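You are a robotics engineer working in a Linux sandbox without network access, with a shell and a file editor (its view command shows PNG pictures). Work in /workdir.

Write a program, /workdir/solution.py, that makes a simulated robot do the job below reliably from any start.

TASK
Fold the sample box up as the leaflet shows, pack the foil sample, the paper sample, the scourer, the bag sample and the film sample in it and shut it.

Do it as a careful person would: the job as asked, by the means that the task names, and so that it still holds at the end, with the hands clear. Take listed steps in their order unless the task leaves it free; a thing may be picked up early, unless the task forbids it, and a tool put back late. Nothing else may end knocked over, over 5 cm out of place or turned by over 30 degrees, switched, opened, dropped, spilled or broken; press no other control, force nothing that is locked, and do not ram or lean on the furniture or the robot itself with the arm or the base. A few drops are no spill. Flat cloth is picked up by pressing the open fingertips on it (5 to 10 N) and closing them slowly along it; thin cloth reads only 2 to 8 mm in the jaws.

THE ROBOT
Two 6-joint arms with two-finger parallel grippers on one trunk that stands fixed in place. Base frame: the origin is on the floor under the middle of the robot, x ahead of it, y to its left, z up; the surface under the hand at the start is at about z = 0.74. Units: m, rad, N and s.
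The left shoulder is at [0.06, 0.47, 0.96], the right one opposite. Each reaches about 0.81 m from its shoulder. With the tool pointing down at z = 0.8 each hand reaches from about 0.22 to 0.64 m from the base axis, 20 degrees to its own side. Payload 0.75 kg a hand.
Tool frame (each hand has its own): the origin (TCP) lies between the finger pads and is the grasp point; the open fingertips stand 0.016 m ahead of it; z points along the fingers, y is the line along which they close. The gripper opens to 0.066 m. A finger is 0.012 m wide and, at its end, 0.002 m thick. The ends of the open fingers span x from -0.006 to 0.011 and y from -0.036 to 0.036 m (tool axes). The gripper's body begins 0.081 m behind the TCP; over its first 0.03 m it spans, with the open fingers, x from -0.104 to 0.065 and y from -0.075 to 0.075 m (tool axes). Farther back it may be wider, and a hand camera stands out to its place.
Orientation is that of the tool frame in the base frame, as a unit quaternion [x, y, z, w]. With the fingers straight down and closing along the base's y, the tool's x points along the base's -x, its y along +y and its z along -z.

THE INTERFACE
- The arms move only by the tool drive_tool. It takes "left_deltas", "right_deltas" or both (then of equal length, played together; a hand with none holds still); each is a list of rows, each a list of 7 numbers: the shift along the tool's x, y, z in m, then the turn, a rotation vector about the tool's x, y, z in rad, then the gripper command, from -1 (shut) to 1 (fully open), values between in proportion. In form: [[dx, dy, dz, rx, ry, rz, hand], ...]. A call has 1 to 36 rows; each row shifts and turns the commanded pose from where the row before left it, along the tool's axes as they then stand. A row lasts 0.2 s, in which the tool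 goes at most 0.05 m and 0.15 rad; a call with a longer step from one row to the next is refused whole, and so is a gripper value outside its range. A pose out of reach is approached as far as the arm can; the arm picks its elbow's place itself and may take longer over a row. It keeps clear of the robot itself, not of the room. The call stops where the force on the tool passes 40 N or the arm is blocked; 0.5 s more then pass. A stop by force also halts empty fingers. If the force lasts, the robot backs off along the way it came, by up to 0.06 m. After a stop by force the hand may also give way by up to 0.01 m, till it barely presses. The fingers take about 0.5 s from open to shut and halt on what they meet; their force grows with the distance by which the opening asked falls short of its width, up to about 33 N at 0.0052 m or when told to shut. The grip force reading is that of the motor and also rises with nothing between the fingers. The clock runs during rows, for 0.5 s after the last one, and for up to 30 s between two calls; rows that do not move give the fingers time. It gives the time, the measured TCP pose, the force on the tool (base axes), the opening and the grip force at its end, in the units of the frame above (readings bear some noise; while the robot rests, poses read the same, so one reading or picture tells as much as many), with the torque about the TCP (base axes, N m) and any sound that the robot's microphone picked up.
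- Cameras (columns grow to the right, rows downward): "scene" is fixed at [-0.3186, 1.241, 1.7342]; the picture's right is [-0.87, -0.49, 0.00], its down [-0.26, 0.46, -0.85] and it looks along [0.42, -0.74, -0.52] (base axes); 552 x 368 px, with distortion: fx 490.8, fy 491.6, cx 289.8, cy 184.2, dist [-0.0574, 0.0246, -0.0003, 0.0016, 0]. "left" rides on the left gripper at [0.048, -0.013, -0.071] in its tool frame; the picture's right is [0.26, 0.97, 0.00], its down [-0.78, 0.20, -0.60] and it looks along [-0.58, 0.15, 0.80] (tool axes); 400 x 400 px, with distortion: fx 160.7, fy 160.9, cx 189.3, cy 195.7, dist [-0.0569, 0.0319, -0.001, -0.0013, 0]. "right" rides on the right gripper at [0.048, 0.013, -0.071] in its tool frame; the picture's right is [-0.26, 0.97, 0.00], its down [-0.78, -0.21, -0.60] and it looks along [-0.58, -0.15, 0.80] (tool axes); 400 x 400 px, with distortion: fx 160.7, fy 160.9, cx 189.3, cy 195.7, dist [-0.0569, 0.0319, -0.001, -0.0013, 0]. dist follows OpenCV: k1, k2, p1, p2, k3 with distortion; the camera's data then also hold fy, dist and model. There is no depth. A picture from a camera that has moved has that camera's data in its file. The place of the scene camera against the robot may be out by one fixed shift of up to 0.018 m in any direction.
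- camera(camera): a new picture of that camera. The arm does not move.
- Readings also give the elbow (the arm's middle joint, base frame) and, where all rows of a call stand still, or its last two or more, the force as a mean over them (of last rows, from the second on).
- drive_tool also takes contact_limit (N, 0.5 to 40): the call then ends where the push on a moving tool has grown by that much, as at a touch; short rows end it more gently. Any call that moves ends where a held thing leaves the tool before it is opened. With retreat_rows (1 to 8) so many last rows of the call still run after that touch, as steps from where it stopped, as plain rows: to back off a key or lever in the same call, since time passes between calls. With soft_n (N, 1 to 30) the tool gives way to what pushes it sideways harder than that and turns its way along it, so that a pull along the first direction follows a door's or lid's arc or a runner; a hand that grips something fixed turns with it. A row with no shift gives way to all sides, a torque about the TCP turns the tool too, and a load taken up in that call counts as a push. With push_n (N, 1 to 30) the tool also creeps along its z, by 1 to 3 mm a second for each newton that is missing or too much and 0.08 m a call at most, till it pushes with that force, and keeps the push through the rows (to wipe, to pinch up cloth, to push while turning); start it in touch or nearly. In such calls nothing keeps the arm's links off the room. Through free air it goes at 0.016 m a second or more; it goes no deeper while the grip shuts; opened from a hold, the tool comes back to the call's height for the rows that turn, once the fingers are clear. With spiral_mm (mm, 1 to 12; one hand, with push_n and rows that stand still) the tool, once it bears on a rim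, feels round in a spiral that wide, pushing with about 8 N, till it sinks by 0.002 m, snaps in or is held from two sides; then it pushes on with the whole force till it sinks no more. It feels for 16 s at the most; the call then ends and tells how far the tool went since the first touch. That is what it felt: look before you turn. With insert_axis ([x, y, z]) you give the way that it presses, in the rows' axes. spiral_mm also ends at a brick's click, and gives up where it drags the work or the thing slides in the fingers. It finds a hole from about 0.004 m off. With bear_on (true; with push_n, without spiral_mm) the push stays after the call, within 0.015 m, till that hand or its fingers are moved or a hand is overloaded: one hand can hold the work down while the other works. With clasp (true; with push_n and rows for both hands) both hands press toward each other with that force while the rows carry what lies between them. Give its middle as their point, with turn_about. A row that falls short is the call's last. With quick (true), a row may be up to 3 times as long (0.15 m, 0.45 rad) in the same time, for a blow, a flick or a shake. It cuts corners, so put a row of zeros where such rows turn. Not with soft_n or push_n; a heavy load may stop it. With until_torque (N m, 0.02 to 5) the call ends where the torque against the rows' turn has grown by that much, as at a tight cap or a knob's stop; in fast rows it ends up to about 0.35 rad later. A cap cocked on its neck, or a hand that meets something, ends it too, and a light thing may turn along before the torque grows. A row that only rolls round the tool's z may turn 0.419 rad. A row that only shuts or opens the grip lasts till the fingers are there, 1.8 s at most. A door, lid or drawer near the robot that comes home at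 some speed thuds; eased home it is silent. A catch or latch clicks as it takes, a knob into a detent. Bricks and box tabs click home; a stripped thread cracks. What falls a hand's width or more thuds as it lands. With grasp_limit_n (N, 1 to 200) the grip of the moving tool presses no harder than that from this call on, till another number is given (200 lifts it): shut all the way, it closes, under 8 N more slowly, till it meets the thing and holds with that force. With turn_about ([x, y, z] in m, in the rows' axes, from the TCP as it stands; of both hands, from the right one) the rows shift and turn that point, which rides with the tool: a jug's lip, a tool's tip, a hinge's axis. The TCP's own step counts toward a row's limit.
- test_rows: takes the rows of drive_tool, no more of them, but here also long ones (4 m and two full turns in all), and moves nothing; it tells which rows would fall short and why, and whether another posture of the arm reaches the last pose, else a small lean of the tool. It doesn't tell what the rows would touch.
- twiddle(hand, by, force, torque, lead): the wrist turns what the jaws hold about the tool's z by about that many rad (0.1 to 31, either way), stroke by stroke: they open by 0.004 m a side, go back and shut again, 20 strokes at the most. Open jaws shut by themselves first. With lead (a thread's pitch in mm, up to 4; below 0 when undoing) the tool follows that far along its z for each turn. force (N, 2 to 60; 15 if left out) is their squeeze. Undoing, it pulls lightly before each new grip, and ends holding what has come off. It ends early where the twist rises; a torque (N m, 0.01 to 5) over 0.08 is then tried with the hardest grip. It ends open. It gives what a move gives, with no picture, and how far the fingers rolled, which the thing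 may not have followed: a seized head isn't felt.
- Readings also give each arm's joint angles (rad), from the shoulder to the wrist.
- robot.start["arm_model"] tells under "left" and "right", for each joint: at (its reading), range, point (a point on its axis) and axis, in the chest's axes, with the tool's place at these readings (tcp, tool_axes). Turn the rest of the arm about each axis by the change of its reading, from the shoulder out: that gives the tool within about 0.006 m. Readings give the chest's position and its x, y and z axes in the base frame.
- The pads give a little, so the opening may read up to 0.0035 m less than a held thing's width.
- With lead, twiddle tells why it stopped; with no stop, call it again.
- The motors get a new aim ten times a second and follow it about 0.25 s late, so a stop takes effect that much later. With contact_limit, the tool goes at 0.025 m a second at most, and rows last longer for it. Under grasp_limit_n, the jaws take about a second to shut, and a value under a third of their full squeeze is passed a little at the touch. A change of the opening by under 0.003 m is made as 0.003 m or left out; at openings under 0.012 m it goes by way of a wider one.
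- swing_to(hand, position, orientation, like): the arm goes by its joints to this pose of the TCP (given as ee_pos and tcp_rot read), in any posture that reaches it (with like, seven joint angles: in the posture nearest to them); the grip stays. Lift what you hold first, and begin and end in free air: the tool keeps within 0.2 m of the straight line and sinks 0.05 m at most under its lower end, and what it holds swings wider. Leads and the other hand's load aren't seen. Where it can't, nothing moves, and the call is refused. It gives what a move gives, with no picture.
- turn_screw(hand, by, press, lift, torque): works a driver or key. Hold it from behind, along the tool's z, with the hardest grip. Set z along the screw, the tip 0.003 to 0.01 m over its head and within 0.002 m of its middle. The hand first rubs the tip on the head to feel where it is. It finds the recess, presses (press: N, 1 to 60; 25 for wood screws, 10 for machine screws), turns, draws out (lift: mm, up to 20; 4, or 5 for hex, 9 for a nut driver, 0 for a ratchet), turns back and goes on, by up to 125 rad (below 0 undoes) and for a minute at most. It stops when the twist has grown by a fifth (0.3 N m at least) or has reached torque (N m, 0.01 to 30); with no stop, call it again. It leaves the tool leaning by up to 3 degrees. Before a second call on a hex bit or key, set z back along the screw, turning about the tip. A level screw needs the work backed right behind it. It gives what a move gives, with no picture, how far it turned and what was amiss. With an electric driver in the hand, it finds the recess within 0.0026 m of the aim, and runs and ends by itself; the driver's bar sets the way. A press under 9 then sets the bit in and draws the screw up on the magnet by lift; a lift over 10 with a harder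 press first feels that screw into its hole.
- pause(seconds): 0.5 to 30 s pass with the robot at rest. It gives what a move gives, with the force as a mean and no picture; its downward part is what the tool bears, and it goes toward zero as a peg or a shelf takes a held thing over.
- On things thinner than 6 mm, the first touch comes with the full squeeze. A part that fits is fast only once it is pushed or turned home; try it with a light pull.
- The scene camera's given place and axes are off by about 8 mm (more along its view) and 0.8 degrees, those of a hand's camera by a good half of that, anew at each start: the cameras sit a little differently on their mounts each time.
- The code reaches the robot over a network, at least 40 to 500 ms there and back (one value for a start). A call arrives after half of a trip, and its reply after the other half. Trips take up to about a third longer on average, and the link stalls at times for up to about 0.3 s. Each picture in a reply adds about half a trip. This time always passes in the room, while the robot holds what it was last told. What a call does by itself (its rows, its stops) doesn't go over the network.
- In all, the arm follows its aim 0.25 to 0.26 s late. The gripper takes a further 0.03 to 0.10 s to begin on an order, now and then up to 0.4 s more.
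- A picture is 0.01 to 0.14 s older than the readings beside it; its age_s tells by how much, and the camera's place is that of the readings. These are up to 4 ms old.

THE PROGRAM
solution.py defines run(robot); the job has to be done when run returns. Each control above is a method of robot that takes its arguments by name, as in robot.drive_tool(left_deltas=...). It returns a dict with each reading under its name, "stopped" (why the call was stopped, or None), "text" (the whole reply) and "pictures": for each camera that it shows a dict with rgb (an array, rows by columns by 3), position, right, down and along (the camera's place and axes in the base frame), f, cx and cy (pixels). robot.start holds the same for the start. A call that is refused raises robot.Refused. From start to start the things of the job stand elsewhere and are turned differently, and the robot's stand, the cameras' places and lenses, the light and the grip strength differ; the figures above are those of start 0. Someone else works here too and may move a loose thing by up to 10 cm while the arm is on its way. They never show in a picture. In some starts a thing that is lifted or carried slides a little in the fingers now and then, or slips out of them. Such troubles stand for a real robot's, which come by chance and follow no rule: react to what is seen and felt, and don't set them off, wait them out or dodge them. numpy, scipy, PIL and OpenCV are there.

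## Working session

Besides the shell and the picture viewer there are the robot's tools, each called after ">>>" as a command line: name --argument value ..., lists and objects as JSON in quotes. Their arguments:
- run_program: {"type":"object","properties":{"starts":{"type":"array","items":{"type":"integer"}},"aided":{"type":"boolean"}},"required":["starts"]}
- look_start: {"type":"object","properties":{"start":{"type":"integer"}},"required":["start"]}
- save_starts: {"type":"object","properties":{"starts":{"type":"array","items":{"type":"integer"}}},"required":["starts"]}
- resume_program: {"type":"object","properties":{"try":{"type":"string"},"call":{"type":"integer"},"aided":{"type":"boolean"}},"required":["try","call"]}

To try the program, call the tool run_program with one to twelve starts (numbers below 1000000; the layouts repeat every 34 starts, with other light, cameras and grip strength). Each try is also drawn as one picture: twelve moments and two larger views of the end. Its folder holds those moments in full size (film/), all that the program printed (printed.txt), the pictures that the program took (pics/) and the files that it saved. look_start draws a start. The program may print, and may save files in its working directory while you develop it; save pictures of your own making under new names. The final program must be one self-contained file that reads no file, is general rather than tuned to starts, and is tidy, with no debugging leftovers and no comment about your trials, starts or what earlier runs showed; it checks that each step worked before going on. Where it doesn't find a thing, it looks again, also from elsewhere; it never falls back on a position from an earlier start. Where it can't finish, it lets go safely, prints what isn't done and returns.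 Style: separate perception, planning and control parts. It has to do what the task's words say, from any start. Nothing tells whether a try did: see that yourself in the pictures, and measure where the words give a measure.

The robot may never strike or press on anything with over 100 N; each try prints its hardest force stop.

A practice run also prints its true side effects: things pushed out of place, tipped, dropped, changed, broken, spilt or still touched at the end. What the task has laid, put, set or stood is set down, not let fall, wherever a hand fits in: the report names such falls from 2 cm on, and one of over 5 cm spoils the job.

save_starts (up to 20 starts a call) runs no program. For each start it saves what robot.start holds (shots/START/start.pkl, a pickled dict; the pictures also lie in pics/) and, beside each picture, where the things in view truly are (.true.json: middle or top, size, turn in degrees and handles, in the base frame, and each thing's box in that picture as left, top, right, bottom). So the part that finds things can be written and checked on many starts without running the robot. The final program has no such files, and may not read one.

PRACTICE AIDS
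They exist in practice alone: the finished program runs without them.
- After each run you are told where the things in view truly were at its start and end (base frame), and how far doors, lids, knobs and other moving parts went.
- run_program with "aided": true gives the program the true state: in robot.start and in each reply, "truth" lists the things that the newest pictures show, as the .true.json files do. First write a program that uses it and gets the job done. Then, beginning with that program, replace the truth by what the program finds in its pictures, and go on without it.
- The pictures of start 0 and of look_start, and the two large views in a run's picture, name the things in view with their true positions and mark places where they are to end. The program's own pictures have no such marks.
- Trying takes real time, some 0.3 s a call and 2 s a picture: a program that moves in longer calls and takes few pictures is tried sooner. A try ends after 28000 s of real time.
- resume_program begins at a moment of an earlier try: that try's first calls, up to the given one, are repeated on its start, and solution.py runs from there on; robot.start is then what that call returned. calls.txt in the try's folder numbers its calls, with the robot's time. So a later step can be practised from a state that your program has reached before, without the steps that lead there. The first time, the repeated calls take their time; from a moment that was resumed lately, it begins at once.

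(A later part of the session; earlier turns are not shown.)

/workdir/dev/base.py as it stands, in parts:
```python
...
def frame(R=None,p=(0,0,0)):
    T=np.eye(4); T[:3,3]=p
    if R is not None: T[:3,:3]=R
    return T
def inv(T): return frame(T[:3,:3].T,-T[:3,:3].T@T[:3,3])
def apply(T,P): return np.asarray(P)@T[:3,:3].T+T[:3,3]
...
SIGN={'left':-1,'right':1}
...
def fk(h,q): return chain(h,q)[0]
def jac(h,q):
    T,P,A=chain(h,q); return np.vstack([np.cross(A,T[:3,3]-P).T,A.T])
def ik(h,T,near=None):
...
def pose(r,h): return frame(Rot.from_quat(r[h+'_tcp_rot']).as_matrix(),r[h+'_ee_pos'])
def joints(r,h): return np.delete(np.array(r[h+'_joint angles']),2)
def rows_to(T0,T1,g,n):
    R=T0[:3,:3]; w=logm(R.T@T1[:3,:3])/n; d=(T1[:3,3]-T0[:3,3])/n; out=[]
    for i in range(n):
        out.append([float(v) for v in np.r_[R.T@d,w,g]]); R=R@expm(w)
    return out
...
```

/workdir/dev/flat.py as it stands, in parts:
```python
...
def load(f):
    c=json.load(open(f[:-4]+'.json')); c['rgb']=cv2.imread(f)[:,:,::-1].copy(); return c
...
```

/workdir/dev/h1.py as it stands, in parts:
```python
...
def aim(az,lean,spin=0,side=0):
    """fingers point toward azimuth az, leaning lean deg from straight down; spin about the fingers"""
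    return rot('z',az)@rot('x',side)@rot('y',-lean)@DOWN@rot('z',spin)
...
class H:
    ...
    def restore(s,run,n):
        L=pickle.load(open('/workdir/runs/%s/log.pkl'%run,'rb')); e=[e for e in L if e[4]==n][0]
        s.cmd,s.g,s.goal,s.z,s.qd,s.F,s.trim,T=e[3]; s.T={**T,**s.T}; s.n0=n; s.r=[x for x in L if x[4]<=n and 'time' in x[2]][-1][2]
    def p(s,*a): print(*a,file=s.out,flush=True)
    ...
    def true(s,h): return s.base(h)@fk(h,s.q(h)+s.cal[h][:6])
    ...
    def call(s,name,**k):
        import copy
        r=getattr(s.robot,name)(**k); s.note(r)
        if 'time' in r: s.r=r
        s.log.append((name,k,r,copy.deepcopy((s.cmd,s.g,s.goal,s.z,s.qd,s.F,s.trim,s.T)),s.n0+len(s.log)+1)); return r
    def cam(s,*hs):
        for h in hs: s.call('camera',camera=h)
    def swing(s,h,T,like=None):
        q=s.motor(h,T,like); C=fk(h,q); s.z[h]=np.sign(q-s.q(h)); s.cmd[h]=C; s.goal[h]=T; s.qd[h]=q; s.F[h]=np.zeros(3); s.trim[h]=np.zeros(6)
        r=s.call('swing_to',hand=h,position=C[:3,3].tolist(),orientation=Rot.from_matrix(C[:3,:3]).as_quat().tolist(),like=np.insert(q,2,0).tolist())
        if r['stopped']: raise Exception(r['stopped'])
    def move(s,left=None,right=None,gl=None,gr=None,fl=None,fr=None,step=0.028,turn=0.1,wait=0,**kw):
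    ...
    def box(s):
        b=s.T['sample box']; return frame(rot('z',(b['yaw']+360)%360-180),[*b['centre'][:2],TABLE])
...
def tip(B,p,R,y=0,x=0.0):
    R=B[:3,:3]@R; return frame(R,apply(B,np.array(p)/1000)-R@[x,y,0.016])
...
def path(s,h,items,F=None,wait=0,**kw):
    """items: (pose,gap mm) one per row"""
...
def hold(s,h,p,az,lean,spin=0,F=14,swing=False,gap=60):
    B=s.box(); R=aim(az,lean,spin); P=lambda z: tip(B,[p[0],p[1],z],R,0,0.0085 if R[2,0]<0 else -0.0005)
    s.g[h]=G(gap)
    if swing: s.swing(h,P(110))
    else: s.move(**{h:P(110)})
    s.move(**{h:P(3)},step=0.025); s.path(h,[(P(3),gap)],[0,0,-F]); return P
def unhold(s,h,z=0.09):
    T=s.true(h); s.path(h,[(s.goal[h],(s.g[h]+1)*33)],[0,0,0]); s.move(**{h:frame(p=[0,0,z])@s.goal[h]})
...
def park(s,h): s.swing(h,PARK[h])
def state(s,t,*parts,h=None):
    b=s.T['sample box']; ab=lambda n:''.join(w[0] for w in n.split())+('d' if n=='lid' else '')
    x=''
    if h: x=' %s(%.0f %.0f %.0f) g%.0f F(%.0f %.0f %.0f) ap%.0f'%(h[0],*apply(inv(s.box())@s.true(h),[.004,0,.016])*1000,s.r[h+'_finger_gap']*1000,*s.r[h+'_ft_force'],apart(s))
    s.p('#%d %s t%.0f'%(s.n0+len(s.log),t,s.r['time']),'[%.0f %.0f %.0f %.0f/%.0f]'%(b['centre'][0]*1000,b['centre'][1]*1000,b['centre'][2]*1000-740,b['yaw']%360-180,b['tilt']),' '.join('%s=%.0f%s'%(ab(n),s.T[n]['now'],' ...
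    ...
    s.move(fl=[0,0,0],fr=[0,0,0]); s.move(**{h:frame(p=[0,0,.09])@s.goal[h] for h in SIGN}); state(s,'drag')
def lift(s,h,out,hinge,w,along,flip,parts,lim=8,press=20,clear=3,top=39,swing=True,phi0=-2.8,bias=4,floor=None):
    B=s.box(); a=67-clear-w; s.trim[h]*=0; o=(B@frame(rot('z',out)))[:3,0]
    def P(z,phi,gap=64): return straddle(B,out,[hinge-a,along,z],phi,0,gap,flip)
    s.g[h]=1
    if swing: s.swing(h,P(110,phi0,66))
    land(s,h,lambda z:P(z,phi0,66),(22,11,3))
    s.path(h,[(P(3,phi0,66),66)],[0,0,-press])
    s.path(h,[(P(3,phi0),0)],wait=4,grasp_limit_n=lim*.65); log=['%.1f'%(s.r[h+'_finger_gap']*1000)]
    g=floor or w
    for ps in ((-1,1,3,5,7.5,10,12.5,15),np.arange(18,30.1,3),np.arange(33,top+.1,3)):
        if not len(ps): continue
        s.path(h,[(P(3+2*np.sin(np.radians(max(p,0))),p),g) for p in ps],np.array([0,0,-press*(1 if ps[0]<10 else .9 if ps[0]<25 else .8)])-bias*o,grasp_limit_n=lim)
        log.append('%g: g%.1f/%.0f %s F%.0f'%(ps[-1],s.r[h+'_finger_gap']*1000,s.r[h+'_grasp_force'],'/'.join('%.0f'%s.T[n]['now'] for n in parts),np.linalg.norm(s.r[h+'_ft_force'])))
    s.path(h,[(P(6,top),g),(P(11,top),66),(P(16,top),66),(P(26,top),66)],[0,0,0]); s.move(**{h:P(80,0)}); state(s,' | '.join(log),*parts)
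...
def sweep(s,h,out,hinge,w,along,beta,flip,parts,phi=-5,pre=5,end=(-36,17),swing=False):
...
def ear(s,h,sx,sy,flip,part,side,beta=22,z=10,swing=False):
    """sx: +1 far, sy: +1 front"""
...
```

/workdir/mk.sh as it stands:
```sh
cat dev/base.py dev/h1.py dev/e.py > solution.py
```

```bash
cd /workdir; cat tmp/kp3.py; echo; cat tmp/kp2.py; echo; cat dev/e.py dev/dry.py dev/mont.py; cat dev/flat.py
```

```text
import sys,glob; sys.path.insert(0,'dev')
from base import *
D=[]
for f in sorted(glob.glob('runs/03[1-9]*/log.pkl')+glob.glob('runs/04*/log.pkl')):
    for name,k,r,st,n in pickle.load(open(f,'rb')):
        if name!='drive_tool' or r['stopped'] or 'reach' in r['text']: continue
        for h in SIGN:
            if h+'_deltas' not in k: continue
            q=joints(r,h); qc=ik(h,st[0][h],q); qm=ik(h,pose(r,h),q)
            if qc is None or qm is None: continue
            W=np.r_[r[h+'_ft_force'],r[h+'_ft_torque']]; D.append(np.r_[h=='left',qc-q,jac(h,q).T@W,np.linalg.norm(st[5][h]),st[3][h],q])
D=np.array(D); print(D.shape); np.save('tmp/kp.npy',D)
im=np.full((800,1350,3),255,np.uint8)
for j in range(6):
    x0,y0=225+450*(j%3),200+400*(j//3); sx=200/np.abs(D[:,1+j]).max(); sy=180/np.abs(D[:,7+j]).max()
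    cv2.line(im,(x0-210,y0),(x0+210,y0),(200,200,200)); cv2.line(im,(x0,y0-190),(x0,y0+190),(200,200,200))
    cv2.putText(im,'j%d x%.0f mrad y%.2f Nm'%(j+1,200e3/sx,180/sy),(x0-210,y0-180),0,.5,(0,0,0))
    for d in D: cv2.circle(im,(int(x0+d[1+j]*sx),int(y0-d[7+j]*sy)),2,((255,0,0) if d[0] else (0,0,255)) if d[13]==0 else ((255,200,0) if d[0] else (0,170,255)),-1)
cv2.imwrite('tmp/a.png',im)

exec(open('/workdir/dev/base.py').read()); exec(open('/workdir/dev/h1.py').read())
import glob
D=[]
for run in ('021','025','027','031','029','030'):
    L=pickle.load(open(glob.glob(f'runs/{run}_*')[0]+'/log.pkl','rb')); bad={h:False for h in SIGN}
    for name,k,r,st,n in L:
        if name=='swing_to': bad[k['hand']]=False
        if name!='drive_tool': continue
        for h in SIGN:
            if h+'_deltas' not in k: continue
            if r['stopped'] or 'push_n' in k or 'out of reach' in r['text']: bad[h]=True
            if bad[h]: continue
            q=joints(r,h); qc=ik(h,st[0][h],q)
            if qc is not None: D.append((h,q,q-qc,np.array(r[h+'_ft_force']),np.array(r[h+'_ft_torque']),st[5][h][2],st[3][h]))
print(len(D))
def maps(h,q):
    J=jac(h,q); Jv=J[:3]
    yield 'full',np.linalg.inv(J.T)[:3]
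    yield 'pinv',np.linalg.pinv(Jv.T)
    yield 'first3',np.c_[np.linalg.inv(Jv[:,:3].T),np.zeros((3,3))]
    for lam in (.01,.03,.06): yield 'damp%g'%lam,(np.linalg.inv(J@J.T+lam**2*np.eye(6))@J)[:3]
for name in [n for n,_ in maps('left',D[0][1])]:
    X=[];Y=[]
    for h,q,d,F,M,p,z in D:
        A=dict(maps(h,q))[name]; G=grav(h,q)
        X.append(np.c_[A*d,A[:,1:5]*G[1:5],A[:,1:5]]); Y.append(F)
    X=np.vstack(X);Y=np.hstack(Y); w=np.ones(len(Y))
    for it in range(8):
        c=np.linalg.lstsq(X*w[:,None],Y*w,rcond=None)[0]; r=Y-X@c; w=1/np.sqrt(1+(r/(2*np.median(abs(r))))**2)
    print(name,np.round(c,1),'res %.2f'%np.median(abs(r)))

def exp(s):
    s.restore('038_start8',77); s.cam('scene')
    park(s,'right')
    lift(s,'left',180,109,53.6,-112,-1,['right side','right front ear'])
    hold(s,'right',(20,-45),70,24,swing=True,F=18)
    sweep(s,'left',180,109,55.4,-60,24,-1,['right side','right front ear'])
    if s.T['right side']['now']<60: return
    ear(s,'left',-1,1,-1,'right front ear','right side')
    unhold(s,'right'); park(s,'right')
    hold(s,'left',(20,45),-70,24,swing=True,F=16)
    ear(s,'right',-1,-1,1,'right back ear','right side',swing=True)
    unhold(s,'left'); park(s,'right'); s.cam('scene'); state(s,'done','right side','right front ear','right back ear')
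    lift(s,'left',90,151,52.7,-20,1,['front wall','wall top','inner wall'],top=33)
    s.cam('scene')
"""dry run of solution.py on a kinematic mock: python3 dev/dry.py X Y YAW  (or RUN CALL to take the state from a log)"""
import sys,json,pickle,os,copy
src=open('/workdir/solution.py').read(); os.makedirs('/workdir/tmp/dry',exist_ok=True); os.chdir('/workdir/tmp/dry'); exec(src)
class Mock:
    class Refused(Exception): pass
    def __init__(s):
        st=pickle.load(open('/workdir/shots/8/start.pkl','rb')); T={}
        for k in ('scene','left','right'):
            for t in json.load(open(f'/workdir/shots/8/pics/000_{k}.true.json'))['things']: T[t['name']]=t
        if len(sys.argv)==4: T['sample box']['centre']=[float(sys.argv[1]),float(sys.argv[2]),.741]; T['sample box']['yaw']=float(sys.argv[3])-180
        else:
            L=pickle.load(open('/workdir/runs/%s/log.pkl'%sys.argv[1],'rb')); n=int(sys.argv[2]); e=[e for e in L if e[4]==n][0]; st={**st,**[x for x in L if x[4]<=n and 'time' in x[2]][-1][2]}
            T.update({t['name']:t for t in e[3][7].values()})
        for n in ['front wall','wall top','inner wall','back wall','lid','lid flap']+[a+b for a in ('left ','right ') for b in ('side','front ear','back ear','lid wing')]: T.setdefault('sample box '+n,dict(name='sample box '+n,now=0))
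        st['truth']=list(T.values()); s.start=st; s.r=dict(st); s.cmd={h:pose(st,h) for h in SIGN}; s.q={h:joints(st,h) for h in SIGN}; s.t=0; s.minap=9
    def put(s,h):
        q=ik(h,s.cmd[h],s.q[h])
        if q is None or margin(q)<0: print('MOCK out of reach',h,s.cmd[h][:3,3]); return
        s.q[h]=q; s.r[h+'_joint angles']=np.insert(q,2,0); s.r[h+'_ee_pos']=s.cmd[h][:3,3]; s.r[h+'_tcp_rot']=Rot.from_matrix(s.cmd[h][:3,:3]).as_quat()
    def rep(s): return {**s.r,'stopped':None,'text':'','time':s.t,'pictures':{}}
    def drive_tool(s,left_deltas=None,right_deltas=None,**k):
        for h,rows in (('left',left_deltas),('right',right_deltas)):
            for r in rows or []:
                q0=s.q[h]; s.cmd[h]=s.cmd[h]@frame(expm(r[3:6]),r[:3]); s.put(h)
                if np.abs(s.q[h]-q0).max()>0.45: print('MOCK jump',h,np.round(s.q[h]-q0,2),np.round(s.q[h],2))
                s.r[h+'_finger_gap']=0.06 if 'grasp_limit_n' in k or (r[6]<-.99 and s.r[h+'_finger_gap']==0.06) else (r[6]+1)*.033
        s.t+=0.5+0.2*len(left_deltas or right_deltas); return s.rep()
    def swing_to(s,hand,position,orientation,like=None):
        s.cmd[hand]=frame(Rot.from_quat(orientation).as_matrix(),position)
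        if like: s.q[hand]=np.delete(np.array(like),2)
        s.put(hand); s.t+=2; return s.rep()
    def camera(s,camera): return s.rep()
    def pause(s,seconds): return s.rep()
m=Mock(); run(m); print('dry ok',round(m.t))
import cv2,numpy as np,glob,sys,os
run=sys.argv[1]; cols=int(sys.argv[2]); sc=float(sys.argv[3]); sel=sys.argv[4:] 
d=sorted(glob.glob(f'/workdir/runs/{run}*'))[0]
fs=sorted(glob.glob(d+'/pics/*.png'))
fs=[f for f in fs if not os.path.basename(f).startswith('000')]
if sel:
    if sel[0] in('scene','left','right'): fs=[f for f in fs if sel[0] in os.path.basename(f)]; sel=sel[1:]
    elif sel[0]=='hand': fs=[f for f in fs if 'scene' not in os.path.basename(f)]; sel=sel[1:]
    if sel: fs=eval('fs['+sel[0]+']') if ':' in sel[0] else [fs[int(i)] for i in sel]
ims=[]
for f in fs:
    im=cv2.resize(cv2.imread(f),None,fx=sc,fy=sc,interpolation=cv2.INTER_CUBIC if sc>1 else cv2.INTER_AREA); cv2.putText(im,os.path.basename(f)[:-4],(5,18),0,0.55,(0,0,255),2); ims.append(im)
H=max(i.shape[0] for i in ims);W=max(i.shape[1] for i in ims)
ims=[np.pad(i,((0,H-i.shape[0]),(0,W-i.shape[1]),(0,0))) for i in ims]
while len(ims)%cols: ims.append(ims[0]*0)
cv2.imwrite('/workdir/tmp/a.png',np.vstack([np.hstack(ims[r:r+cols]) for r in range(0,len(ims),cols)]))
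print(len(fs))
import sys; sys.path.insert(0,'/workdir/dev')
from base import *
import json,glob
def load(f):
    c=json.load(open(f[:-4]+'.json')); c['rgb']=cv2.imread(f)[:,:,::-1].copy(); return c
HALF=np.array([(43,204),(46,207),(72,207),(75,204),(105,204),(107,145),(153,145),(163,126),(164,86),(164,-86),(163,-126),(153,-145),(111,-145),(105,-150),(120,-155),(133,-168),(145,-187),(152,-203),(152,-290),(104,-310),(101,-316),(88,-363)],float)
def outline(half=HALF): return np.vstack([half,half[::-1]*[-1,1]])/1000
def samples(poly,ds=0.006):
    P=[];N=[];I=[]
    for i,(a,b) in enumerate(zip(poly,np.roll(poly,-1,0))):
        L=np.linalg.norm(b-a); n=int(L/ds); 
        for k in range(n):
            P.append(a+(b-a)*(k+.5)/n); d=(b-a)/L; N.append([-d[1],d[0]]); I.append((i,(k+.5)/n))
    return np.array(P),np.array(N),np.array(I)
def feats(rgb):
    f=cv2.GaussianBlur(rgb.astype(np.float32),(0,0),0.7); s=f.sum(2)+15
    return (f[...,0]-f[...,1])/s, s/3
def fit(c,C,poly=None,ranges=(30,20,12,8,5,4,3,3),z=0.0025):
    """C: camera in box frame"""
    P,N,I=samples(outline() if poly is None else poly); P=np.c_[P,0*P[:,0]+z]; N=np.c_[N,0*N[:,0]]
    a,lum=feats(c['rgb']); C0=C.copy()
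    for rg in ranges:
        Ci=inv(C); q=apply(Ci,P); uv=project(c,q); t=project(c,apply(Ci,P+0.001*np.c_[N[:,1],-N[:,0],0*N[:,0]]))-uv
        n=np.c_[-t[:,1],t[:,0]]; n/=np.linalg.norm(n,axis=1)[:,None]+1e-9
        n*=np.sign(((project(c,apply(Ci,P+0.001*N))-uv)*n).sum(1))[:,None]
        s=np.arange(-rg-3,rg+3.1,0.5); xy=uv[:,None]+s[None,:,None]*n[:,None]
        A=map_coordinates(a,[xy[...,1],xy[...,0]],order=1,cval=np.nan); L=map_coordinates(lum,[xy[...,1],xy[...,0]],order=1,cval=0)
        A[L<55]=np.nan
        inn=A[:,:-12];out=A[:,12:]; g=A[:,4:-8]-A[:,8:-4]
        g=np.where((inn>0.03)&(out<-0.01)&np.isfinite(g),g,0)
        sc=g*np.exp(-0.5*(s[6:-6]/rg/1.5)**2)
        k=sc.argmax(1); ok=(sc.max(1)>0.02)&(q[:,2]>0.03)&(k>0)&(k<sc.shape[1]-1)
        i=np.where(ok)[0]; k=k[i]
        w=np.stack([g[i,np.clip(k+j,0,g.shape[1]-1)] for j in range(-2,3)],1); d=s[6:-6][k]+0.5*(w*np.arange(-2,3)).sum(1)/w.sum(1)
        if len(i)<12: return C0,None
        tgt=uv[i]+d[:,None]*n[i]
        for it in range(4):
            res=lambda C:((project(c,apply(inv(C),P[i]))-tgt)*n[i]).sum(1)
            r0=res(C); J=np.stack([(res(C@frame(expm(e[:3]),e[3:]))-r0)/1e-4 for e in np.eye(6)*1e-4],1)
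            W=1/(1+(r0/max(0.7,rg/4))**2)/max(1,rg/3)**2
            D=inv(C0)@C; x=np.r_[logm(D[:3,:3]),D[:3,3]]; pr=np.diag(1/np.array([.1,.1,.1,.015,.015,.015])**2)*(4 if rg>5 else 0.2)
            H=J.T@(J*W[:,None]); e=-np.linalg.solve(H+pr,J.T@(W*r0)+pr@x); C=C@frame(expm(e[:3]),e[3:])
    r0=res(C)
    return C,dict(n=len(i),rms=np.sqrt(np.mean(np.minimum(r0**2,4))),H=H,uv=tgt,I=I[i],r=r0,P=P[i],nrm=n[i])
def draw(c,C,info=None,poly=None):
    im=cv2.resize(c['rgb'],None,fx=2,fy=2,interpolation=cv2.INTER_CUBIC); P=samples(outline() if poly is None else poly,0.002)[0]; q=apply(inv(C),np.c_[P,0*P[:,0]+.0025])
    for p in project(c,q[q[:,2]>0.02]): cv2.circle(im,(int(p[0]*2+1),int(p[1]*2+1)),1,(255,0,0),-1)
    return im[:,:,::-1]
def mount(h):
    s=-SIGN[h]; return cam_frame(dict(right=[.2563*s,.9666,0],down=[-.7763,.2052*s,-.596],along=[-.576,.1528*s,.803],position=[.0477,-.0126*s,-.0712]))
def truebox(start):
    T={}
    for c in ('scene','left','right'):
        for t in json.load(open(f'/workdir/shots/{start%34}/pics/000_{c}.true.json'))['things']: T[t['name']]=t
    b=T['sample box']; c=np.array(b['centre'][:2]); a=np.radians(b['yaw']+180)
    for n in ('sample box lid flap','sample box lid'):
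        if n in T: d=c-np.array(T[n]['centre'][:2]); a=np.arctan2(d[1],d[0])-np.pi/2; break
    return frame(rot('z',np.degrees(a)),[*c,TABLE])
if __name__=='__main__':
    for st in (8,5):
        B=truebox(st); data=[]; ims=[]
        for f in sorted(glob.glob(f'runs/005_start{st}/pics/*.png')):
            if 'scene' in f: continue
            h='left' if 'left' in f else 'right'
            c=load(f); C0=inv(B)@cam_frame(c); C,info=fit(c,C0)
            if info is None: continue
            T0=B@C0@inv(mount(h)); T=B@C@inv(mount(h)); q=ik(h,T0)
            sd=np.sqrt(np.diag(np.linalg.inv(info['H'])))
            if st==8: print(f[-13:-4],info['n'],'%.2f'%info['rms'],'dp',np.round((T-T0)[:3,3]*1000,1),'w',np.round(np.degrees(logm(T[:3,:3]@T0[:3,:3].T)),1),'dq',np.round(np.degrees(ik(h,T,q)-q),1) if q is not None and ik(h,T,q) is not None else None,'sd %.1f'%(sd[3:].max()*1000))
            data.append((h,f,c,C0,C,info)); ims.append(cv2.resize(draw(c,C),(300,300),interpolation=cv2.INTER_AREA))
        pickle.dump(data,open(f'tmp/cal{st}.pkl','wb'))
        if st==8: cv2.imwrite('tmp/a.png',np.vstack([np.hstack(ims[r*12:r*12+6]) for r in range(4) if len(ims)>=r*12+6]))
```

View /workdir/start0/pics/000_scene.png

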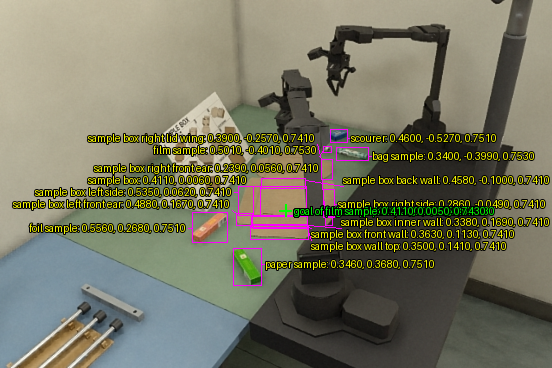

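```bash
cd /workdir; cat > tmp/kp4.py <<'E'
import sys,glob; sys.path.insert(0,'dev')
from base import *
D=np.load('tmp/kp.npy')
ok=np.abs(D[:,1:7]).max(1)<0.5
print(len(D),ok.sum()); D=D[ok]
im=np.full((800,1350,3),255,np.uint8)
for j in range(6):
    x0,y0=225+450*(j%3),200+400*(j//3); sx=200/np.percentile(np.abs(D[:,1+j]),98)/1.1; sy=180/np.percentile(np.abs(D[:,7+j]),98)/1.1
    cv2.line(im,(x0-210,y0),(x0+210,y0),(200,200,200)); cv2.line(im,(x0,y0-190),(x0,y0+190),(200,200,200))
    x,y=D[:,1+j],D[:,7+j]; w=np.ones(len(x))
    for it in range(20):
        c=np.linalg.lstsq(np.c_[x,x*0+1]*w[:,None],y*w,rcond=None)[0]; r=y-c[0]*x-c[1]; w=1/np.sqrt(1+(r/(1.5*np.median(abs(r))))**2)
    print(j+1,c,np.median(abs(r)))
    cv2.putText(im,'j%d x%.0f mrad y%.2f Nm'%(j+1,200e3/sx,180/sy),(x0-210,y0-180),0,.5,(0,0,0))
    for d in D: cv2.circle(im,(int(x0+d[1+j]*sx),int(y0-d[7+j]*sy)),2,((255,0,0) if d[0] else (0,0,255)) if d[13]==0 else ((255,200,0) if d[0] else (0,170,255)),-1)
cv2.imwrite('tmp/a.png',im)
E
python3 tmp/kp4.py
```

```text
450 448
1 [-159.865    0.161] 0.38440960149223746
2 [-144.025   -2.703] 1.2979984232772763
3 [-347.899   -1.351] 1.3963338679332586
4 [-56.145   0.025] 0.2230210285825056
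5 [-4.599  0.367] 1.3970964027716255
6 [-5.72   0.003] 0.05250874486554865
```

View /workdir/tmp/a.png

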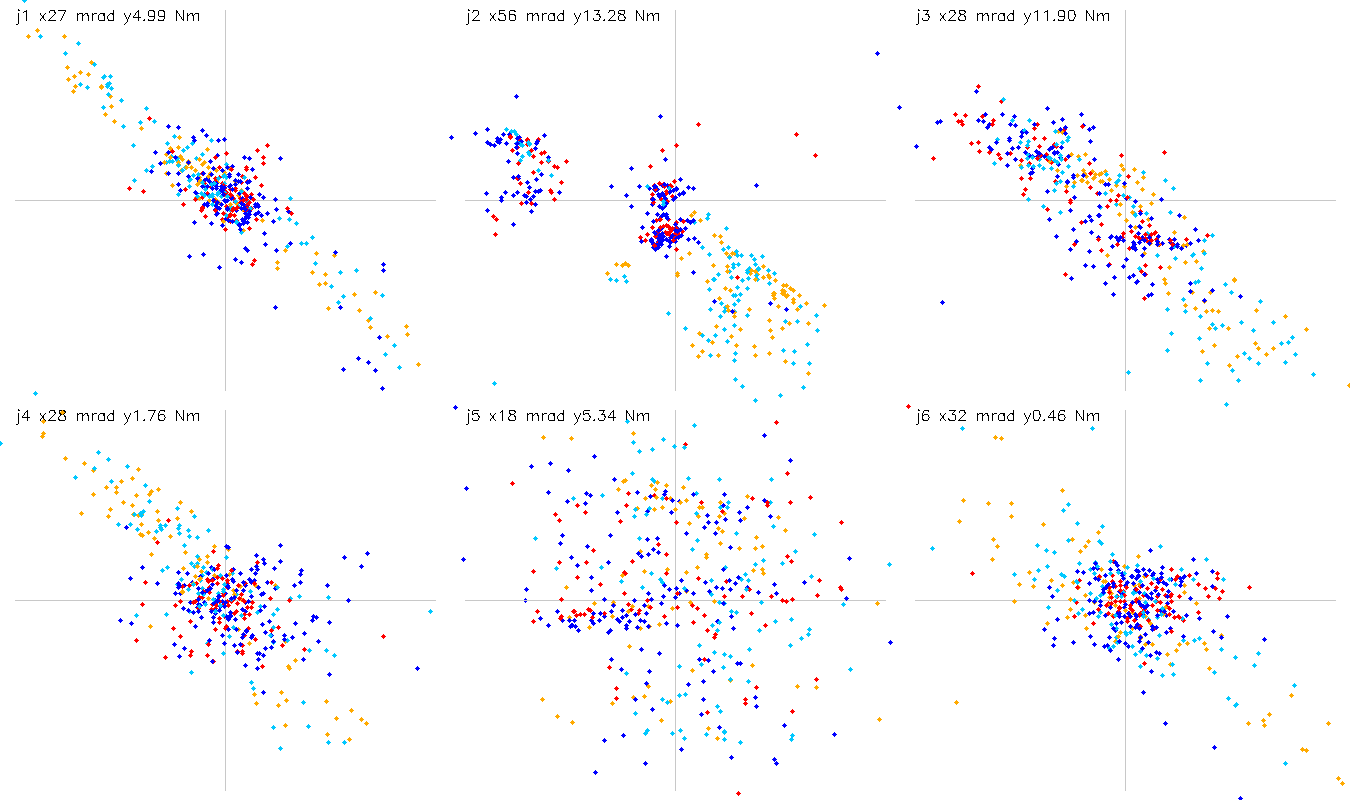

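```bash
cd /workdir; cat > tmp/kp5.py <<'E'
import sys,glob; sys.path.insert(0,'dev')
from base import *
for f in sorted(glob.glob('runs/03[7-8]*/log.pkl')):
    last=None
    for name,k,r,st,n in pickle.load(open(f,'rb')):
        if 'time' not in r: continue
        for h in SIGN:
            if h+'_deltas' not in k and k.get('hand')!=h: continue
            q=joints(r,h); qc=ik(h,st[0][h],q); qm=ik(h,pose(r,h),q)
            print(f[5:8],n,name[:5],h[0],np.round((qc-q)*1000),np.round((qm-q)*1000),np.round(r[h+'_ft_force']),np.round(st[5][h]),np.round(st[6][h]*1000),r['stopped'] or '')
E
python3 tmp/kp5.py | sed 's/\.//g; s/  */ /g' | head -70
```

```text
037 37 drive l [ -5 -44 -7 0 2 5] [-1 -0 -1 1 0 2] [18 -9 -5] [0 0 0] [ 0 0 -0 0 0 0] 
037 38 drive l [-3 -1 -1 5 -4 2] [-1 1 0 2 1 -3] [ 3 -2 5] [0 0 0] [ 0 0 -0 0 0 0] 
037 39 drive l [ 0 -1 -5 4 -1 2] [ 1 -1 0 2 -0 -2] [ 2 -1 6] [0 0 0] [-1 2 -3 -0 2 4] 
037 40 drive l [ 3 -3 -19 1 6 -5] [-1 -1 1 1 -1 -1] [-12 10 6] [0 0 0] [-1 2 -3 -0 2 4] 
037 41 drive l [ 7 -6 -16 -6 3 4] [-0 -0 0 -1 0 1] [-12 12 4] [0 0 0] [-0 2 -5 1 4 -3] 
037 42 drive l [ -1 1 -23 -6 7 7] [ 0 0 -1 1 1 -1] [-15 7 4] [0 0 0] [-0 0 -0 0 0 -0] 
037 43 drive l [ 4 -2 -19 5 2 2] [-0 -0 -1 -1 0 3] [-16 11 4] [0 0 0] [-0 0 -0 0 0 -0] 
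037 44 drive l [ 8 -5 -20 3 5 9] [ 1 -0 -0 0 1 -1] [-16 11 5] [0 0 0] [ 1 1 -4 3 -1 -0] 
037 45 drive l [ 6 -45 -6 4 1 5] [-0 1 0 3 -1 -0] [11 -7 -1] [0 0 0] [ 3 0 -7 3 1 4] 
037 47 drive l [ -2 -36 -29 2 12 3] [-0 -1 2 2 -3 -0] [-3 0 -9] [0 0 0] [ 0 0 -0 0 0 0] 
037 48 drive r [ 3 2 -14 7 -11 2] [-1 1 -0 -0 -1 -1] [ -9 -12 9] [0 0 0] [0 0 0 0 0 0] 
037 49 drive r [ 3 -46 -10 2 2 -1] [ 1 -0 2 -0 -2 1] [-2 -3 -9] [0 0 0] [0 0 0 0 0 0] 
037 50 swing r [ -3 -33 4 -3 3 9] [-1 1 -1 2 0 -1] [13 6 0] [0 0 0] [0 0 0 0 0 0] 
037 51 swing l [ 4 -43 4 1 -4 13] [ 0 -1 1 2 -2 1] [ 13 -13 -6] [0 0 0] [0 0 0 0 0 0] 
037 52 drive l [ 5 0 -5 -1 -6 10] [ 1 0 -1 -4 1 6] [2 1 5] [0 0 0] [0 0 0 0 0 0] 
037 53 drive l [ 2 13 10 -32 7 -5] [ 1 -1 1 0 0 3] [ 11 -12 10] [ 0 0 -16] [0 0 0 0 0 0] 
037 54 swing r [ 2 -3 -16 10 -4 -8] [ 2 0 -0 -1 -1 1] [-15 -12 2] [0 0 0] [0 0 0 0 0 0] 
037 55 drive r [ 1 -8 6 5 -13 -2] [-0 -0 -0 -1 -0 2] [4 2 5] [0 0 0] [0 0 0 0 0 0] 
037 56 drive r [-0 -8 2 1 -5 -0] [ 1 -1 2 2 -1 -2] [1 1 5] [0 0 0] [-1 -3 3 -1 -5 1] 
037 57 drive r [ 5 -6 -20 -2 10 8] [-0 1 1 2 -1 -3] [-13 -14 4] [0 0 0] [-1 -3 3 -1 -5 1] 
037 58 drive r [ 2 -1 -22 5 12 -4] [ 0 1 -0 -0 -1 0] [-13 -16 4] [0 0 0] [ 1 -2 -3 -2 3 3] 
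037 59 drive r [ -7 -0 -23 8 7 -7] [-1 0 1 3 -2 -2] [-15 -10 3] [0 0 0] [ 0 -0 -0 -0 0 0] 
037 60 drive r [ 5 -4 -23 -2 10 7] [-0 -2 2 3 -1 -2] [-18 -14 5] [0 0 0] [ 0 -0 -0 -0 0 0] 
037 61 drive r [ 4 -7 -17 2 1 4] [-1 2 -2 1 2 1] [-20 -18 4] [0 0 0] [ 1 0 -7 -2 5 3] 
037 62 drive r [ 4 -50 -8 3 3 1] [-0 -1 0 -1 1 -0] [14 11 -1] [0 0 0] [ 2 -1 -6 0 1 2] 
037 64 drive r [ -3 -46 -16 2 7 -2] [ 0 -0 2 1 -2 2] [-2 -1 -8] [0 0 0] [ 0 -0 -0 0 0 0] 
037 65 drive l [ 3 4 -16 11 -2 -2] [-0 1 -0 4 1 -4] [-7 12 10] [0 0 0] [0 0 0 0 0 0] 
037 66 drive l [ -0 -44 -10 7 1 -5] [-0 -1 2 4 -3 -3] [-2 1 -9] [0 0 0] [0 0 0 0 0 0] 
038 69 swing l [ -4 -32 3 -5 3 5] [ 1 -1 0 -2 -1 3] [14 -6 0] [0 0 0] [0 0 0 0 0 0] 
038 70 swing l [ 5 -6 -13 -5 -3 7] [ 1 -0 -0 -2 -2 2] [-12 15 0] [0 0 0] [0 0 0 0 0 0] 
038 71 swing r [ 3 -41 3 -5 2 13] [-1 -0 -1 -0 2 0] [13 11 -6] [0 0 0] [0 0 0 0 0 0] 
038 72 drive l [ 3 -6 8 -1 -13 6] [-1 1 -1 -1 1 2] [1 1 6] [0 0 0] [0 0 0 0 0 0] 
038 72 drive r [ 1 -2 4 -2 -9 6] [-1 -1 1 -2 -2 4] [3 3 5] [0 0 0] [0 0 0 0 0 0] 
038 73 drive l [ 2 -2 13 -9 -1 6] [-1 -1 1 -0 -2 0] [ 10 -11 11] [ 0 0 -10] [0 0 0 0 0 0] 
038 73 drive r [-0 2 8 -2 -6 0] [ 0 0 1 -2 -2 1] [3 1 9] [ 0 0 -10] [0 0 0 0 0 0] 
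038 74 drive l [-11 9 -16 -8 1 5] [ 0 0 -1 -1 -0 2] [-18 18 10] [ 0 0 -10] [0 0 0 0 0 0] 
038 74 drive r [-6 5 -9 -6 -2 10] [ 0 -0 0 -1 1 1] [-16 -9 9] [ 0 0 -10] [0 0 0 0 0 0] 
038 75 drive l [-12 9 -13 -6 -1 8] [ 0 -0 2 -2 -3 1] [-20 17 11] [ 0 0 -10] [0 0 0 0 0 0] 
038 75 drive r [-5 5 -9 -4 -3 6] [-0 0 -2 -1 2 2] [-15 -9 8] [ 0 0 -10] [0 0 0 0 0 0] 
038 76 drive l [-3 -7 -8 -1 -1 -1] [ 0 -0 0 -2 -2 3] [-12 13 4] [0 0 0] [0 0 0 0 0 0] 
038 76 drive r [-3 -6 -8 -0 -1 -2] [-1 -1 1 0 -0 1] [-8 -5 4] [0 0 0] [0 0 0 0 0 0] 
038 77 drive l [ -3 -53 -13 -2 0 -3] [-1 -2 3 0 -3 -1] [-2 3 -8] [0 0 0] [0 0 0 0 0 0] 
038 77 drive r [ -1 -44 -17 -1 11 -1] [-1 -1 2 -0 -2 1] [-2 -2 -9] [0 0 0] [0 0 0 0 0 0] 
038 78 swing r [ -5 -33 4 4 3 -9] [ 0 -0 -2 1 1 0] [12 6 0] [0 0 0] [0 0 0 0 0 0] 
038 79 swing l [ 2 -38 2 1 -2 -8] [ 1 -1 -1 1 -0 1] [ 10 -12 -4] [0 0 0] [0 0 0 0 0 0] 
038 80 drive l [ 4 -4 7 -4 -9 6] [-0 -1 1 2 -1 1] [ 4 -4 6] [0 0 0] [0 0 0 0 0 0] 
038 81 drive l [ 3 -3 3 -7 -4 9] [-1 0 0 3 0 -1] [ 2 -3 6] [0 0 0] [ 1 -1 4 -1 -3 2] 
038 82 drive l [ 2 -4 -8 3 -10 -0] [ 1 -1 0 -1 -1 2] [-6 12 6] [0 0 0] [ 1 -0 1 -3 1 5] 
038 83 drive l [ 2 13 12 -0 0 3] [ 1 0 1 -1 -3 2] [ 9 -9 17] [ 0 0 -20] [ 1 -0 1 -3 1 5] 
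038 84 drive l [-6 14 8 -2 2 -2] [ 1 1 -1 -1 1 3] [ 3 -8 18] [ 0 0 -20] [ 1 -0 1 -3 1 5] 
038 85 drive l [-16 21 -12 -5 4 -2] [ 1 -0 1 1 -1 -1] [-14 6 16] [ 0 0 -20] [ 1 -0 1 -3 1 5] 
038 86 drive l [-20 26 -10 -18 -3 5] [ 1 1 0 0 -1 -0] [-19 7 22] [ 0 0 -20] [ 1 -0 1 -3 1 5] 
038 87 drive l [-27 35 -9 -27 -16 18] [ 0 -1 -1 0 1 2] [-23 8 28] [ 0 0 -20] [ 1 -0 1 -3 1 5] 
038 88 drive l [-22 -57 3 118 64 31] [ 1 -2 1 -1 -2 1] [ 4 -3 2] [0 0 0] [ 1 -0 1 -3 1 5] stopped in row 2 (left hand): the force on the tool passed its limit at 40 N (the readings are from after the stop); the commanded pose is now the measured one
```

```bash
cd /workdir; python3 - <<'E'
import json
T={}
for c in ('scene','left','right'):
    for t in json.load(open(f'shots/8/pics/000_{c}.true.json'))['things']: T[t['name']]=t
for n,t in T.items():
    if 'box ' not in n: print({k:v for k,v in t.items() if k!='box'})
E
cat > dev/e.py <<'E'

def exp(s):
    h='left'; D=[]
    s.g[h]=-1
    B=s.box()
    for az,lean in ((-55,35),(35,30),(-55,0)):
        R=aim(az,lean,0); P=lambda z:tip(B,[0,20,z],R,0,0.004)
        s.swing(h,P(60)); s.move(left=P(12)); s.move(left=P(3),step=0.005)
        C0=s.cmd[h].copy(); q0=ik(h,C0,s.q(h))
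        seq=[(0,0,-k) for k in (4,8,12,16,20)]+[(x,y,-20) for x,y in ((4,0),(0,0),(-4,0),(0,0),(0,4),(0,0),(0,-4),(0,0))]+[(0,0,-k) for k in (16,12,8,4,0)]
        sc=1 if lean else 0.6
        for d in seq:
            C=frame(p=np.array(d)*sc/1000)@C0
            r=s.call('drive_tool',left_deltas=rows_to(s.cmd[h],C,-1,2)+[[0]*6+[-1]]*2); s.cmd[h]=C
            if r['stopped']: s.p('stop',r['stopped']); s.cmd[h]=pose(r,h); break
            q=s.q(h); qc=ik(h,C,q); D.append((az,lean,d,q,qc,np.array(r['left_ft_force']),np.array(r['left_ft_torque'])))
            s.p(az,lean,d,np.round((qc-q)*1000),np.round(r['left_ft_force']),np.round(apply(inv(B)@s.true(h),[.004,0,.016])*1000))
            if np.linalg.norm(r['left_ft_force'])>33: break
        s.goal[h]=s.true(h); s.qd[h]=s.q(h); s.move(left=P(60))
    pickle.dump(D,open('D.pkl','wb'))
E
sh mk.sh; python3 dev/dry.py 0.39 0.03 0 | tail -3
```

```text
{'name': 'sample box', 'centre': [0.435, 0.021, 0.741], 'size': [0.218, 0.178, 0.003], 'yaw': -179.0, 'tilt': 0, 'foot_top_z': [0.74, 0.743]}
{'name': 'foil sample', 'centre': [0.352, 0.297, 0.751], 'size': [0.14, 0.034, 0.022], 'yaw': -5.0, 'tilt': 0, 'foot_top_z': [0.74, 0.762]}
{'name': 'paper sample', 'centre': [0.37, 0.386, 0.751], 'size': [0.14, 0.034, 0.022], 'yaw': -163.0, 'tilt': 0, 'foot_top_z': [0.74, 0.762]}
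{'name': 'scourer', 'centre': [0.618, -0.522, 0.751], 'size': [0.07, 0.042, 0.022], 'yaw': 153.0, 'tilt': 0, 'foot_top_z': [0.74, 0.762]}
{'name': 'bag sample', 'centre': [0.338, -0.469, 0.753], 'size': [0.135, 0.026, 0.026], 'yaw': 20.0, 'tilt': 75, 'foot_top_z': [0.737, 0.769]}
{'name': 'film sample', 'centre': [0.549, -0.414, 0.753], 'size': [0.135, 0.026, 0.026], 'yaw': 32.0, 'tilt': 90, 'foot_top_z': [0.74, 0.766]}
MOCK jump left [ 0.   -0.07  0.01 -0.58  0.05  0.58] [ 0.87  0.52  1.86  0.49  0.07 -0.39]
dry ok 86
```

>>> run_program --starts '[8]' --aided true

```text
start 8: the program ran to its end; ended at 76 s after 48 calls; force stops 0; side effects: none; picture: runs/043_start8/film.png
truly, at the start (base frame, m): sample box middle [0.435, 0.021, 0.741], turned -179.0 degrees; foil sample middle [0.352, 0.297, 0.751], turned -5.0 degrees; sample box inside top [0.435, 0.019, 0.743], turned -179.0 degrees; paper sample middle [0.37, 0.386, 0.751], turned -163.0 degrees; scourer middle [0.618, -0.522, 0.751], turned 153.0 degrees; bag sample middle [0.338, -0.469, 0.753], turned 20.0 degrees; film sample middle [0.549, -0.414, 0.753], turned 32.0 degrees; sample box lid flap middle [0.439, -0.315, 0.741], turned to 0.0 degrees (shut 90.0, open 0.0); sample box lid middle [0.437, -0.208, 0.741], turned to 0.0 degrees (shut 90.0, open 0.0); sample box left lid wing middle [0.563, -0.21, 0.741], turned to 0.0 degrees (shut 90.0, open 0.0); sample box right lid wing middle [0.311, -0.213, 0.741], turned to 0.0 degrees (shut 90.0, open 0.0); sample box right side middle [0.298, 0.019, 0.741], turned to 0.0 degrees (shut 90.0, open 0.0); sample box right front ear middle [0.297, 0.134, 0.741], turned to -0.0 degrees (shut 90.0, open 0.0); sample box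 back wall middle [0.436, -0.096, 0.741], turned to -0.0 degrees (shut 90.0, open 0.0); sample box front wall middle [0.433, 0.137, 0.741], turned to -0.0 degrees (shut 90.0, open 0.0); sample box right back ear middle [0.3, -0.096, 0.741], turned to 0.0 degrees (shut 90.0, open 0.0)
truly, at the end (base frame, m): sample box middle [0.454, 0.003, 0.742], turned -180.0 degrees; foil sample middle [0.352, 0.297, 0.751], turned -5.0 degrees; sample box inside top [0.454, 0.001, 0.743], turned -180.0 degrees; paper sample middle [0.37, 0.386, 0.751], turned -163.0 degrees; scourer middle [0.618, -0.522, 0.751], turned 153.0 degrees; bag sample middle [0.338, -0.469, 0.753], turned 20.0 degrees; film sample middle [0.549, -0.414, 0.753], turned 32.0 degrees; sample box front wall middle [0.453, 0.12, 0.742], turned to 0.0 degrees (shut 90.0, open 0.0); sample box wall top middle [0.453, 0.15, 0.742], turned to -0.0 degrees (shut 90.0, open 0.0); sample box right side middle [0.317, 0.002, 0.742], turned to 0.0 degrees (shut 90.0, open 0.0); sample box inner wall middle [0.453, 0.181, 0.742], turned to -0.0 degrees (shut 90.0, open 0.0); sample box right front ear middle [0.317, 0.118, 0.742], turned to 0.0 degrees (shut 90.0, open 0.0); sample box back wall middle [0.454, -0.114, 0.741], turned to -0.0 degrees (shut 90.0, open 0.0); sample box left side middle [0.59, 0.003, 0.742], turned to 0.0 degrees (shut 90.0, open 0.0); sample box left front ear middle [0.59, 0.118, 0.742], turned to 0.0 degrees (shut 90.0, open 0.0); sample box right back ear middle [0.317, -0.113, 0.742], turned to 0.0 degrees (shut 90.0, open 0.0)
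truly, parts that move: sample box lid flap turns from 90 (shut) to 0 (open) degrees: 0 at the start, 0 to 0 on the way, 0 at the end; sample box lid turns from 90 (shut) to 0 (open) degrees: 0 at the start, 0 to 0 on the way, 0 at the end; sample box left lid wing turns from 90 (shut) to 0 (open) degrees: 0 at the start, 0 to 0 on the way, 0 at the end; sample box right lid wing turns from 90 (shut) to 0 (open) degrees: 0 at the start, 0 to 0 on the way, 0 at the end; sample box right side turns from 90 (shut) to 0 (open) degrees: 0 at the start, 0 to 0 on the way, 0 at the end; sample box right front ear turns from 90 (shut) to 0 (open) degrees: -0 at the start, -0 to -0 on the way, 0 at the end; sample box back wall turns from 90 (shut) to 0 (open) degrees: -0 at the start, -0 to -0 on the way, -0 at the end; sample box front wall turns from 90 (shut) to 0 (open) degrees: -0 at the start, -0 to -0 on the way, 0 at the end
```

```bash
cd /workdir; d=$(ls -d runs/* | tail -1); sed 's/\.//g; s/  */ /g' $d/out.txt
```

```text
-55 35 (0, 0, -4) [ -3 3 -7 -26 -7 26] [-11 9 14] [ 2 16 5]
-55 35 (0, 0, -8) [ -1 9 -5 -35 -7 36] [-12 10 16] [ 4 14 6]
-55 35 (0, 0, -12) [ -1 14 -2 -26 -6 27] [-12 10 20] [ 5 12 6]
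-55 35 (0, 0, -16) [ -1 22 -2 -10 -6 9] [-11 10 21] [ 6 11 6]
-55 35 (0, 0, -20) [ -1 27 1 -16 -5 16] [-13 12 24] [8 9 6]
-55 35 (4, 0, -20) [ -5 26 -0 -39 1 36] [-15 10 22] [11 7 6]
-55 35 (0, 0, -20) [ 1 20 13 0 -8 1] [-3 5 16] [10 7 6]
-55 35 (-4, 0, -20) [ 4 14 19 -22 0 23] [ 5 -0 10] [10 7 6]
-55 35 (0, 0, -20) [ -3 22 6 -47 8 44] [-6 4 14] [10 7 7]
-55 35 (0, 4, -20) [ -7 16 20 25 3 -27] [ 4 -4 5] [10 7 7]
-55 35 (0, 0, -20) [-3 22 6 2 6 -4] [-6 4 14] [10 8 6]
-55 35 (0, -4, -20) [ 3 28 -3 15 5 -16] [-11 10 19] [11 8 6]
-55 35 (0, 0, -20) [ -3 20 11 54 1 -53] [ 0 3 14] [10 7 5]
-55 35 (0, 0, -16) [-3 12 12 -5 7 3] [ 4 -2 5] [10 8 6]
-55 35 (0, 0, -12) [ -4 3 12 7 10 -12] [ 4 -3 4] [9 9 5]
-55 35 (0, 0, -8) [ -4 -3 14 16 9 -16] [ 2 -3 2] [ 9 10 6]
-55 35 (0, 0, -4) [ -4 -10 14 21 7 -22] [ 6 -5 -0] [ 8 12 6]
-55 35 (0, 0, 0) [ -4 -17 13 17 6 -17] [10 -7 -3] [ 7 13 5]
35 30 (0, 0, -4) [ 1 5 -11 -3 -7 7] [-12 18 11] [ 1 18 5]
35 30 (0, 0, -8) [ 1 9 -8 0 -8 8] [-14 21 14] [ 2 16 5]
35 30 (0, 0, -12) [-1 13 -6 4 -9 6] [-6 6 15] [ 3 15 4]
35 30 (0, 0, -16) [ -1 21 -8 6 -12 7] [-13 18 20] [ 4 14 5]
35 30 (0, 0, -20) [ -1 27 -5 9 -12 8] [-8 11 22] [ 5 13 4]
35 30 (4, 0, -20) [ -7 32 -17 10 -4 -0] [-16 21 23] [ 6 11 4]
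-55 0 (0, 0, -4) [ -2 5 -13 -2 -3 1] [-10 10 11] [-3 21 2]
-55 0 (0, 0, -8) [ -2 9 -11 -2 -5 0] [-16 17 13] [-2 20 3]
-55 0 (0, 0, -12) [-0 11 -9 -2 -8 -0] [-12 11 13] [-1 20 2]
-55 0 (0, 0, -16) [-0 16 -9 -2 -9 -0] [-14 15 17] [-0 20 2]
-55 0 (0, 0, -20) [ -0 20 -7 -1 -11 -1] [-15 14 19] [ 1 19 3]
-55 0 (4, 0, -20) [ -3 23 -14 -2 -3 -3] [-19 20 17] [ 2 18 2]
-55 0 (0, 0, -20) [ -0 15 3 -1 -11 -1] [ 2 -4 19] [ 2 17 3]
-55 0 (-4, 0, -20) [ 3 11 8 -1 -8 2] [ 13 -14 17] [ 2 17 2]
-55 0 (0, 0, -20) [-0 20 -7 -1 0 -1] [-18 19 17] [ 2 17 3]
-55 0 (0, 4, -20) [ -3 10 10 -1 -10 -4] [ 5 -8 17] [ 2 18 2]
-55 0 (0, 0, -20) [-0 18 -6 -1 -2 1] [-16 17 16] [ 2 18 2]
-55 0 (0, -4, -20) [ 3 19 -9 -2 -5 3] [-19 21 17] [ 2 17 2]
```

```bash
cd /workdir; cat > tmp/kp6.py <<'E'
import sys,glob; sys.path.insert(0,'dev')
from base import *
D=pickle.load(open('runs/043_start8/D.pkl','rb'))
for key in ((-55,35),(35,30),(-55,0)):
    d=[x for x in D if x[:2]==key][:5]
    t=[apply(fk('left',x[3]),[.004,0,.016]) for x in d]; u=(t[-1]-t[0])*[1,1,0]; u/=np.linalg.norm(u)
    a,b=d[0],d[-1]; dq=(b[4]-b[3])-(a[4]-a[3]); dF=b[5][2]-a[5][2]
    J=jac('left',b[3]); r=fk('left',b[3])[:3,:3]@[.004,0,.016]
    for mu in (.25,.35,.5):
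        F=dF*(np.array([0,0,-1])+mu*u); tau=J.T@np.r_[F,np.cross(r,F)]
        print(key,mu,np.round(dq*1000,1),np.round(tau,2),np.round(tau/dq),np.round(b[3],2))
E
python3 tmp/kp6.py
```

```text
(-55, 35) 0.25 [  2.   23.3   8.4  10.2   2.8 -10.2] [-0.28  5.08  2.29 -0.07  0.38 -0.  ] [-141.  218.  272.   -7.  133.    0.] [ 0.81  0.73  1.67  0.91  0.08 -0.85]
(-55, 35) 0.35 [  2.   23.3   8.4  10.2   2.8 -10.2] [-0.4   4.88  1.92 -0.06  0.24 -0.01] [-198.  209.  228.   -6.   86.    1.] [ 0.81  0.73  1.67  0.91  0.08 -0.85]
(-55, 35) 0.5 [  2.   23.3   8.4  10.2   2.8 -10.2] [-0.57  4.59  1.37 -0.05  0.04 -0.01] [-283.  197.  163.   -5.   15.    1.] [ 0.81  0.73  1.67  0.91  0.08 -0.85]
(35, 30) 0.25 [-2.  22.2  6.1 11.5 -5.4  1.4] [-0.01  5.32  2.05  0.72 -0.71  0.01] [  7. 240. 335.  63. 132.   5.] [ 1.02  1.05  0.94 -0.51  1.2   1.97]
(35, 30) 0.35 [-2.  22.2  6.1 11.5 -5.4  1.4] [-0.02  5.09  1.73  0.65 -0.92  0.01] [ 10. 230. 282.  56. 171.   7.] [ 1.02  1.05  0.94 -0.51  1.2   1.97]
(35, 30) 0.5 [-2.  22.2  6.1 11.5 -5.4  1.4] [-0.03  4.76  1.24  0.54 -1.23  0.02] [ 14. 215. 203.  47. 230.  12.] [ 1.02  1.05  0.94 -0.51  1.2   1.97]
(-55, 0) 0.25 [ 2.  15.2  5.5  0.5 -7.7 -1.3] [-0.41  4.31  1.72 -0.23 -0.39 -0.  ] [-205.  283.  315. -449.   51.    4.] [ 0.83  1.01  0.94  0.07  1.16 -0.01]
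(-55, 0) 0.35 [ 2.  15.2  5.5  0.5 -7.7 -1.3] [-0.57  4.14  1.47 -0.28 -0.56 -0.01] [-286.  272.  269. -542.   73.    4.] [ 0.83  1.01  0.94  0.07  1.16 -0.01]
(-55, 0) 0.5 [ 2.  15.2  5.5  0.5 -7.7 -1.3] [-0.82  3.89  1.09 -0.36 -0.82 -0.01] [-409.  255.  199. -683.  107.    6.] [ 0.83  1.01  0.94  0.07  1.16 -0.01]
```

```bash
cd /workdir; sed -i 's/^KP=np.array.*/KP=np.array([200,245,245,60,85,15.])/; s/bias=4,floor=None/bias=0,floor=0.01/' dev/h1.py
cat > dev/e.py <<'E'

def exp(s):
    s.restore('038_start8',77); s.cam('scene')
    park(s,'right')
    lift(s,'left',180,109,53.6,-112,-1,['right side','right front ear'],top=45)
    hold(s,'right',(20,-45),70,24,swing=True,F=18)
    sweep(s,'left',180,109,55.4,-60,24,-1,['right side','right front ear'])
    if s.T['right side']['now']<60: return
    ear(s,'left',-1,1,-1,'right front ear','right side')
    unhold(s,'right'); park(s,'right')
    hold(s,'left',(20,45),-70,24,swing=True,F=16)
    ear(s,'right',-1,-1,1,'right back ear','right side',swing=True)
    unhold(s,'left'); park(s,'right'); s.cam('scene'); state(s,'done','right side','right front ear','right back ear')
    lift(s,'left',90,151,52.7,-20,1,['front wall','wall top','inner wall'],top=33)
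    s.cam('scene')
E
sh mk.sh; python3 dev/dry.py 038_start8 77 | tail -3
```

```text
dry ok 37
```

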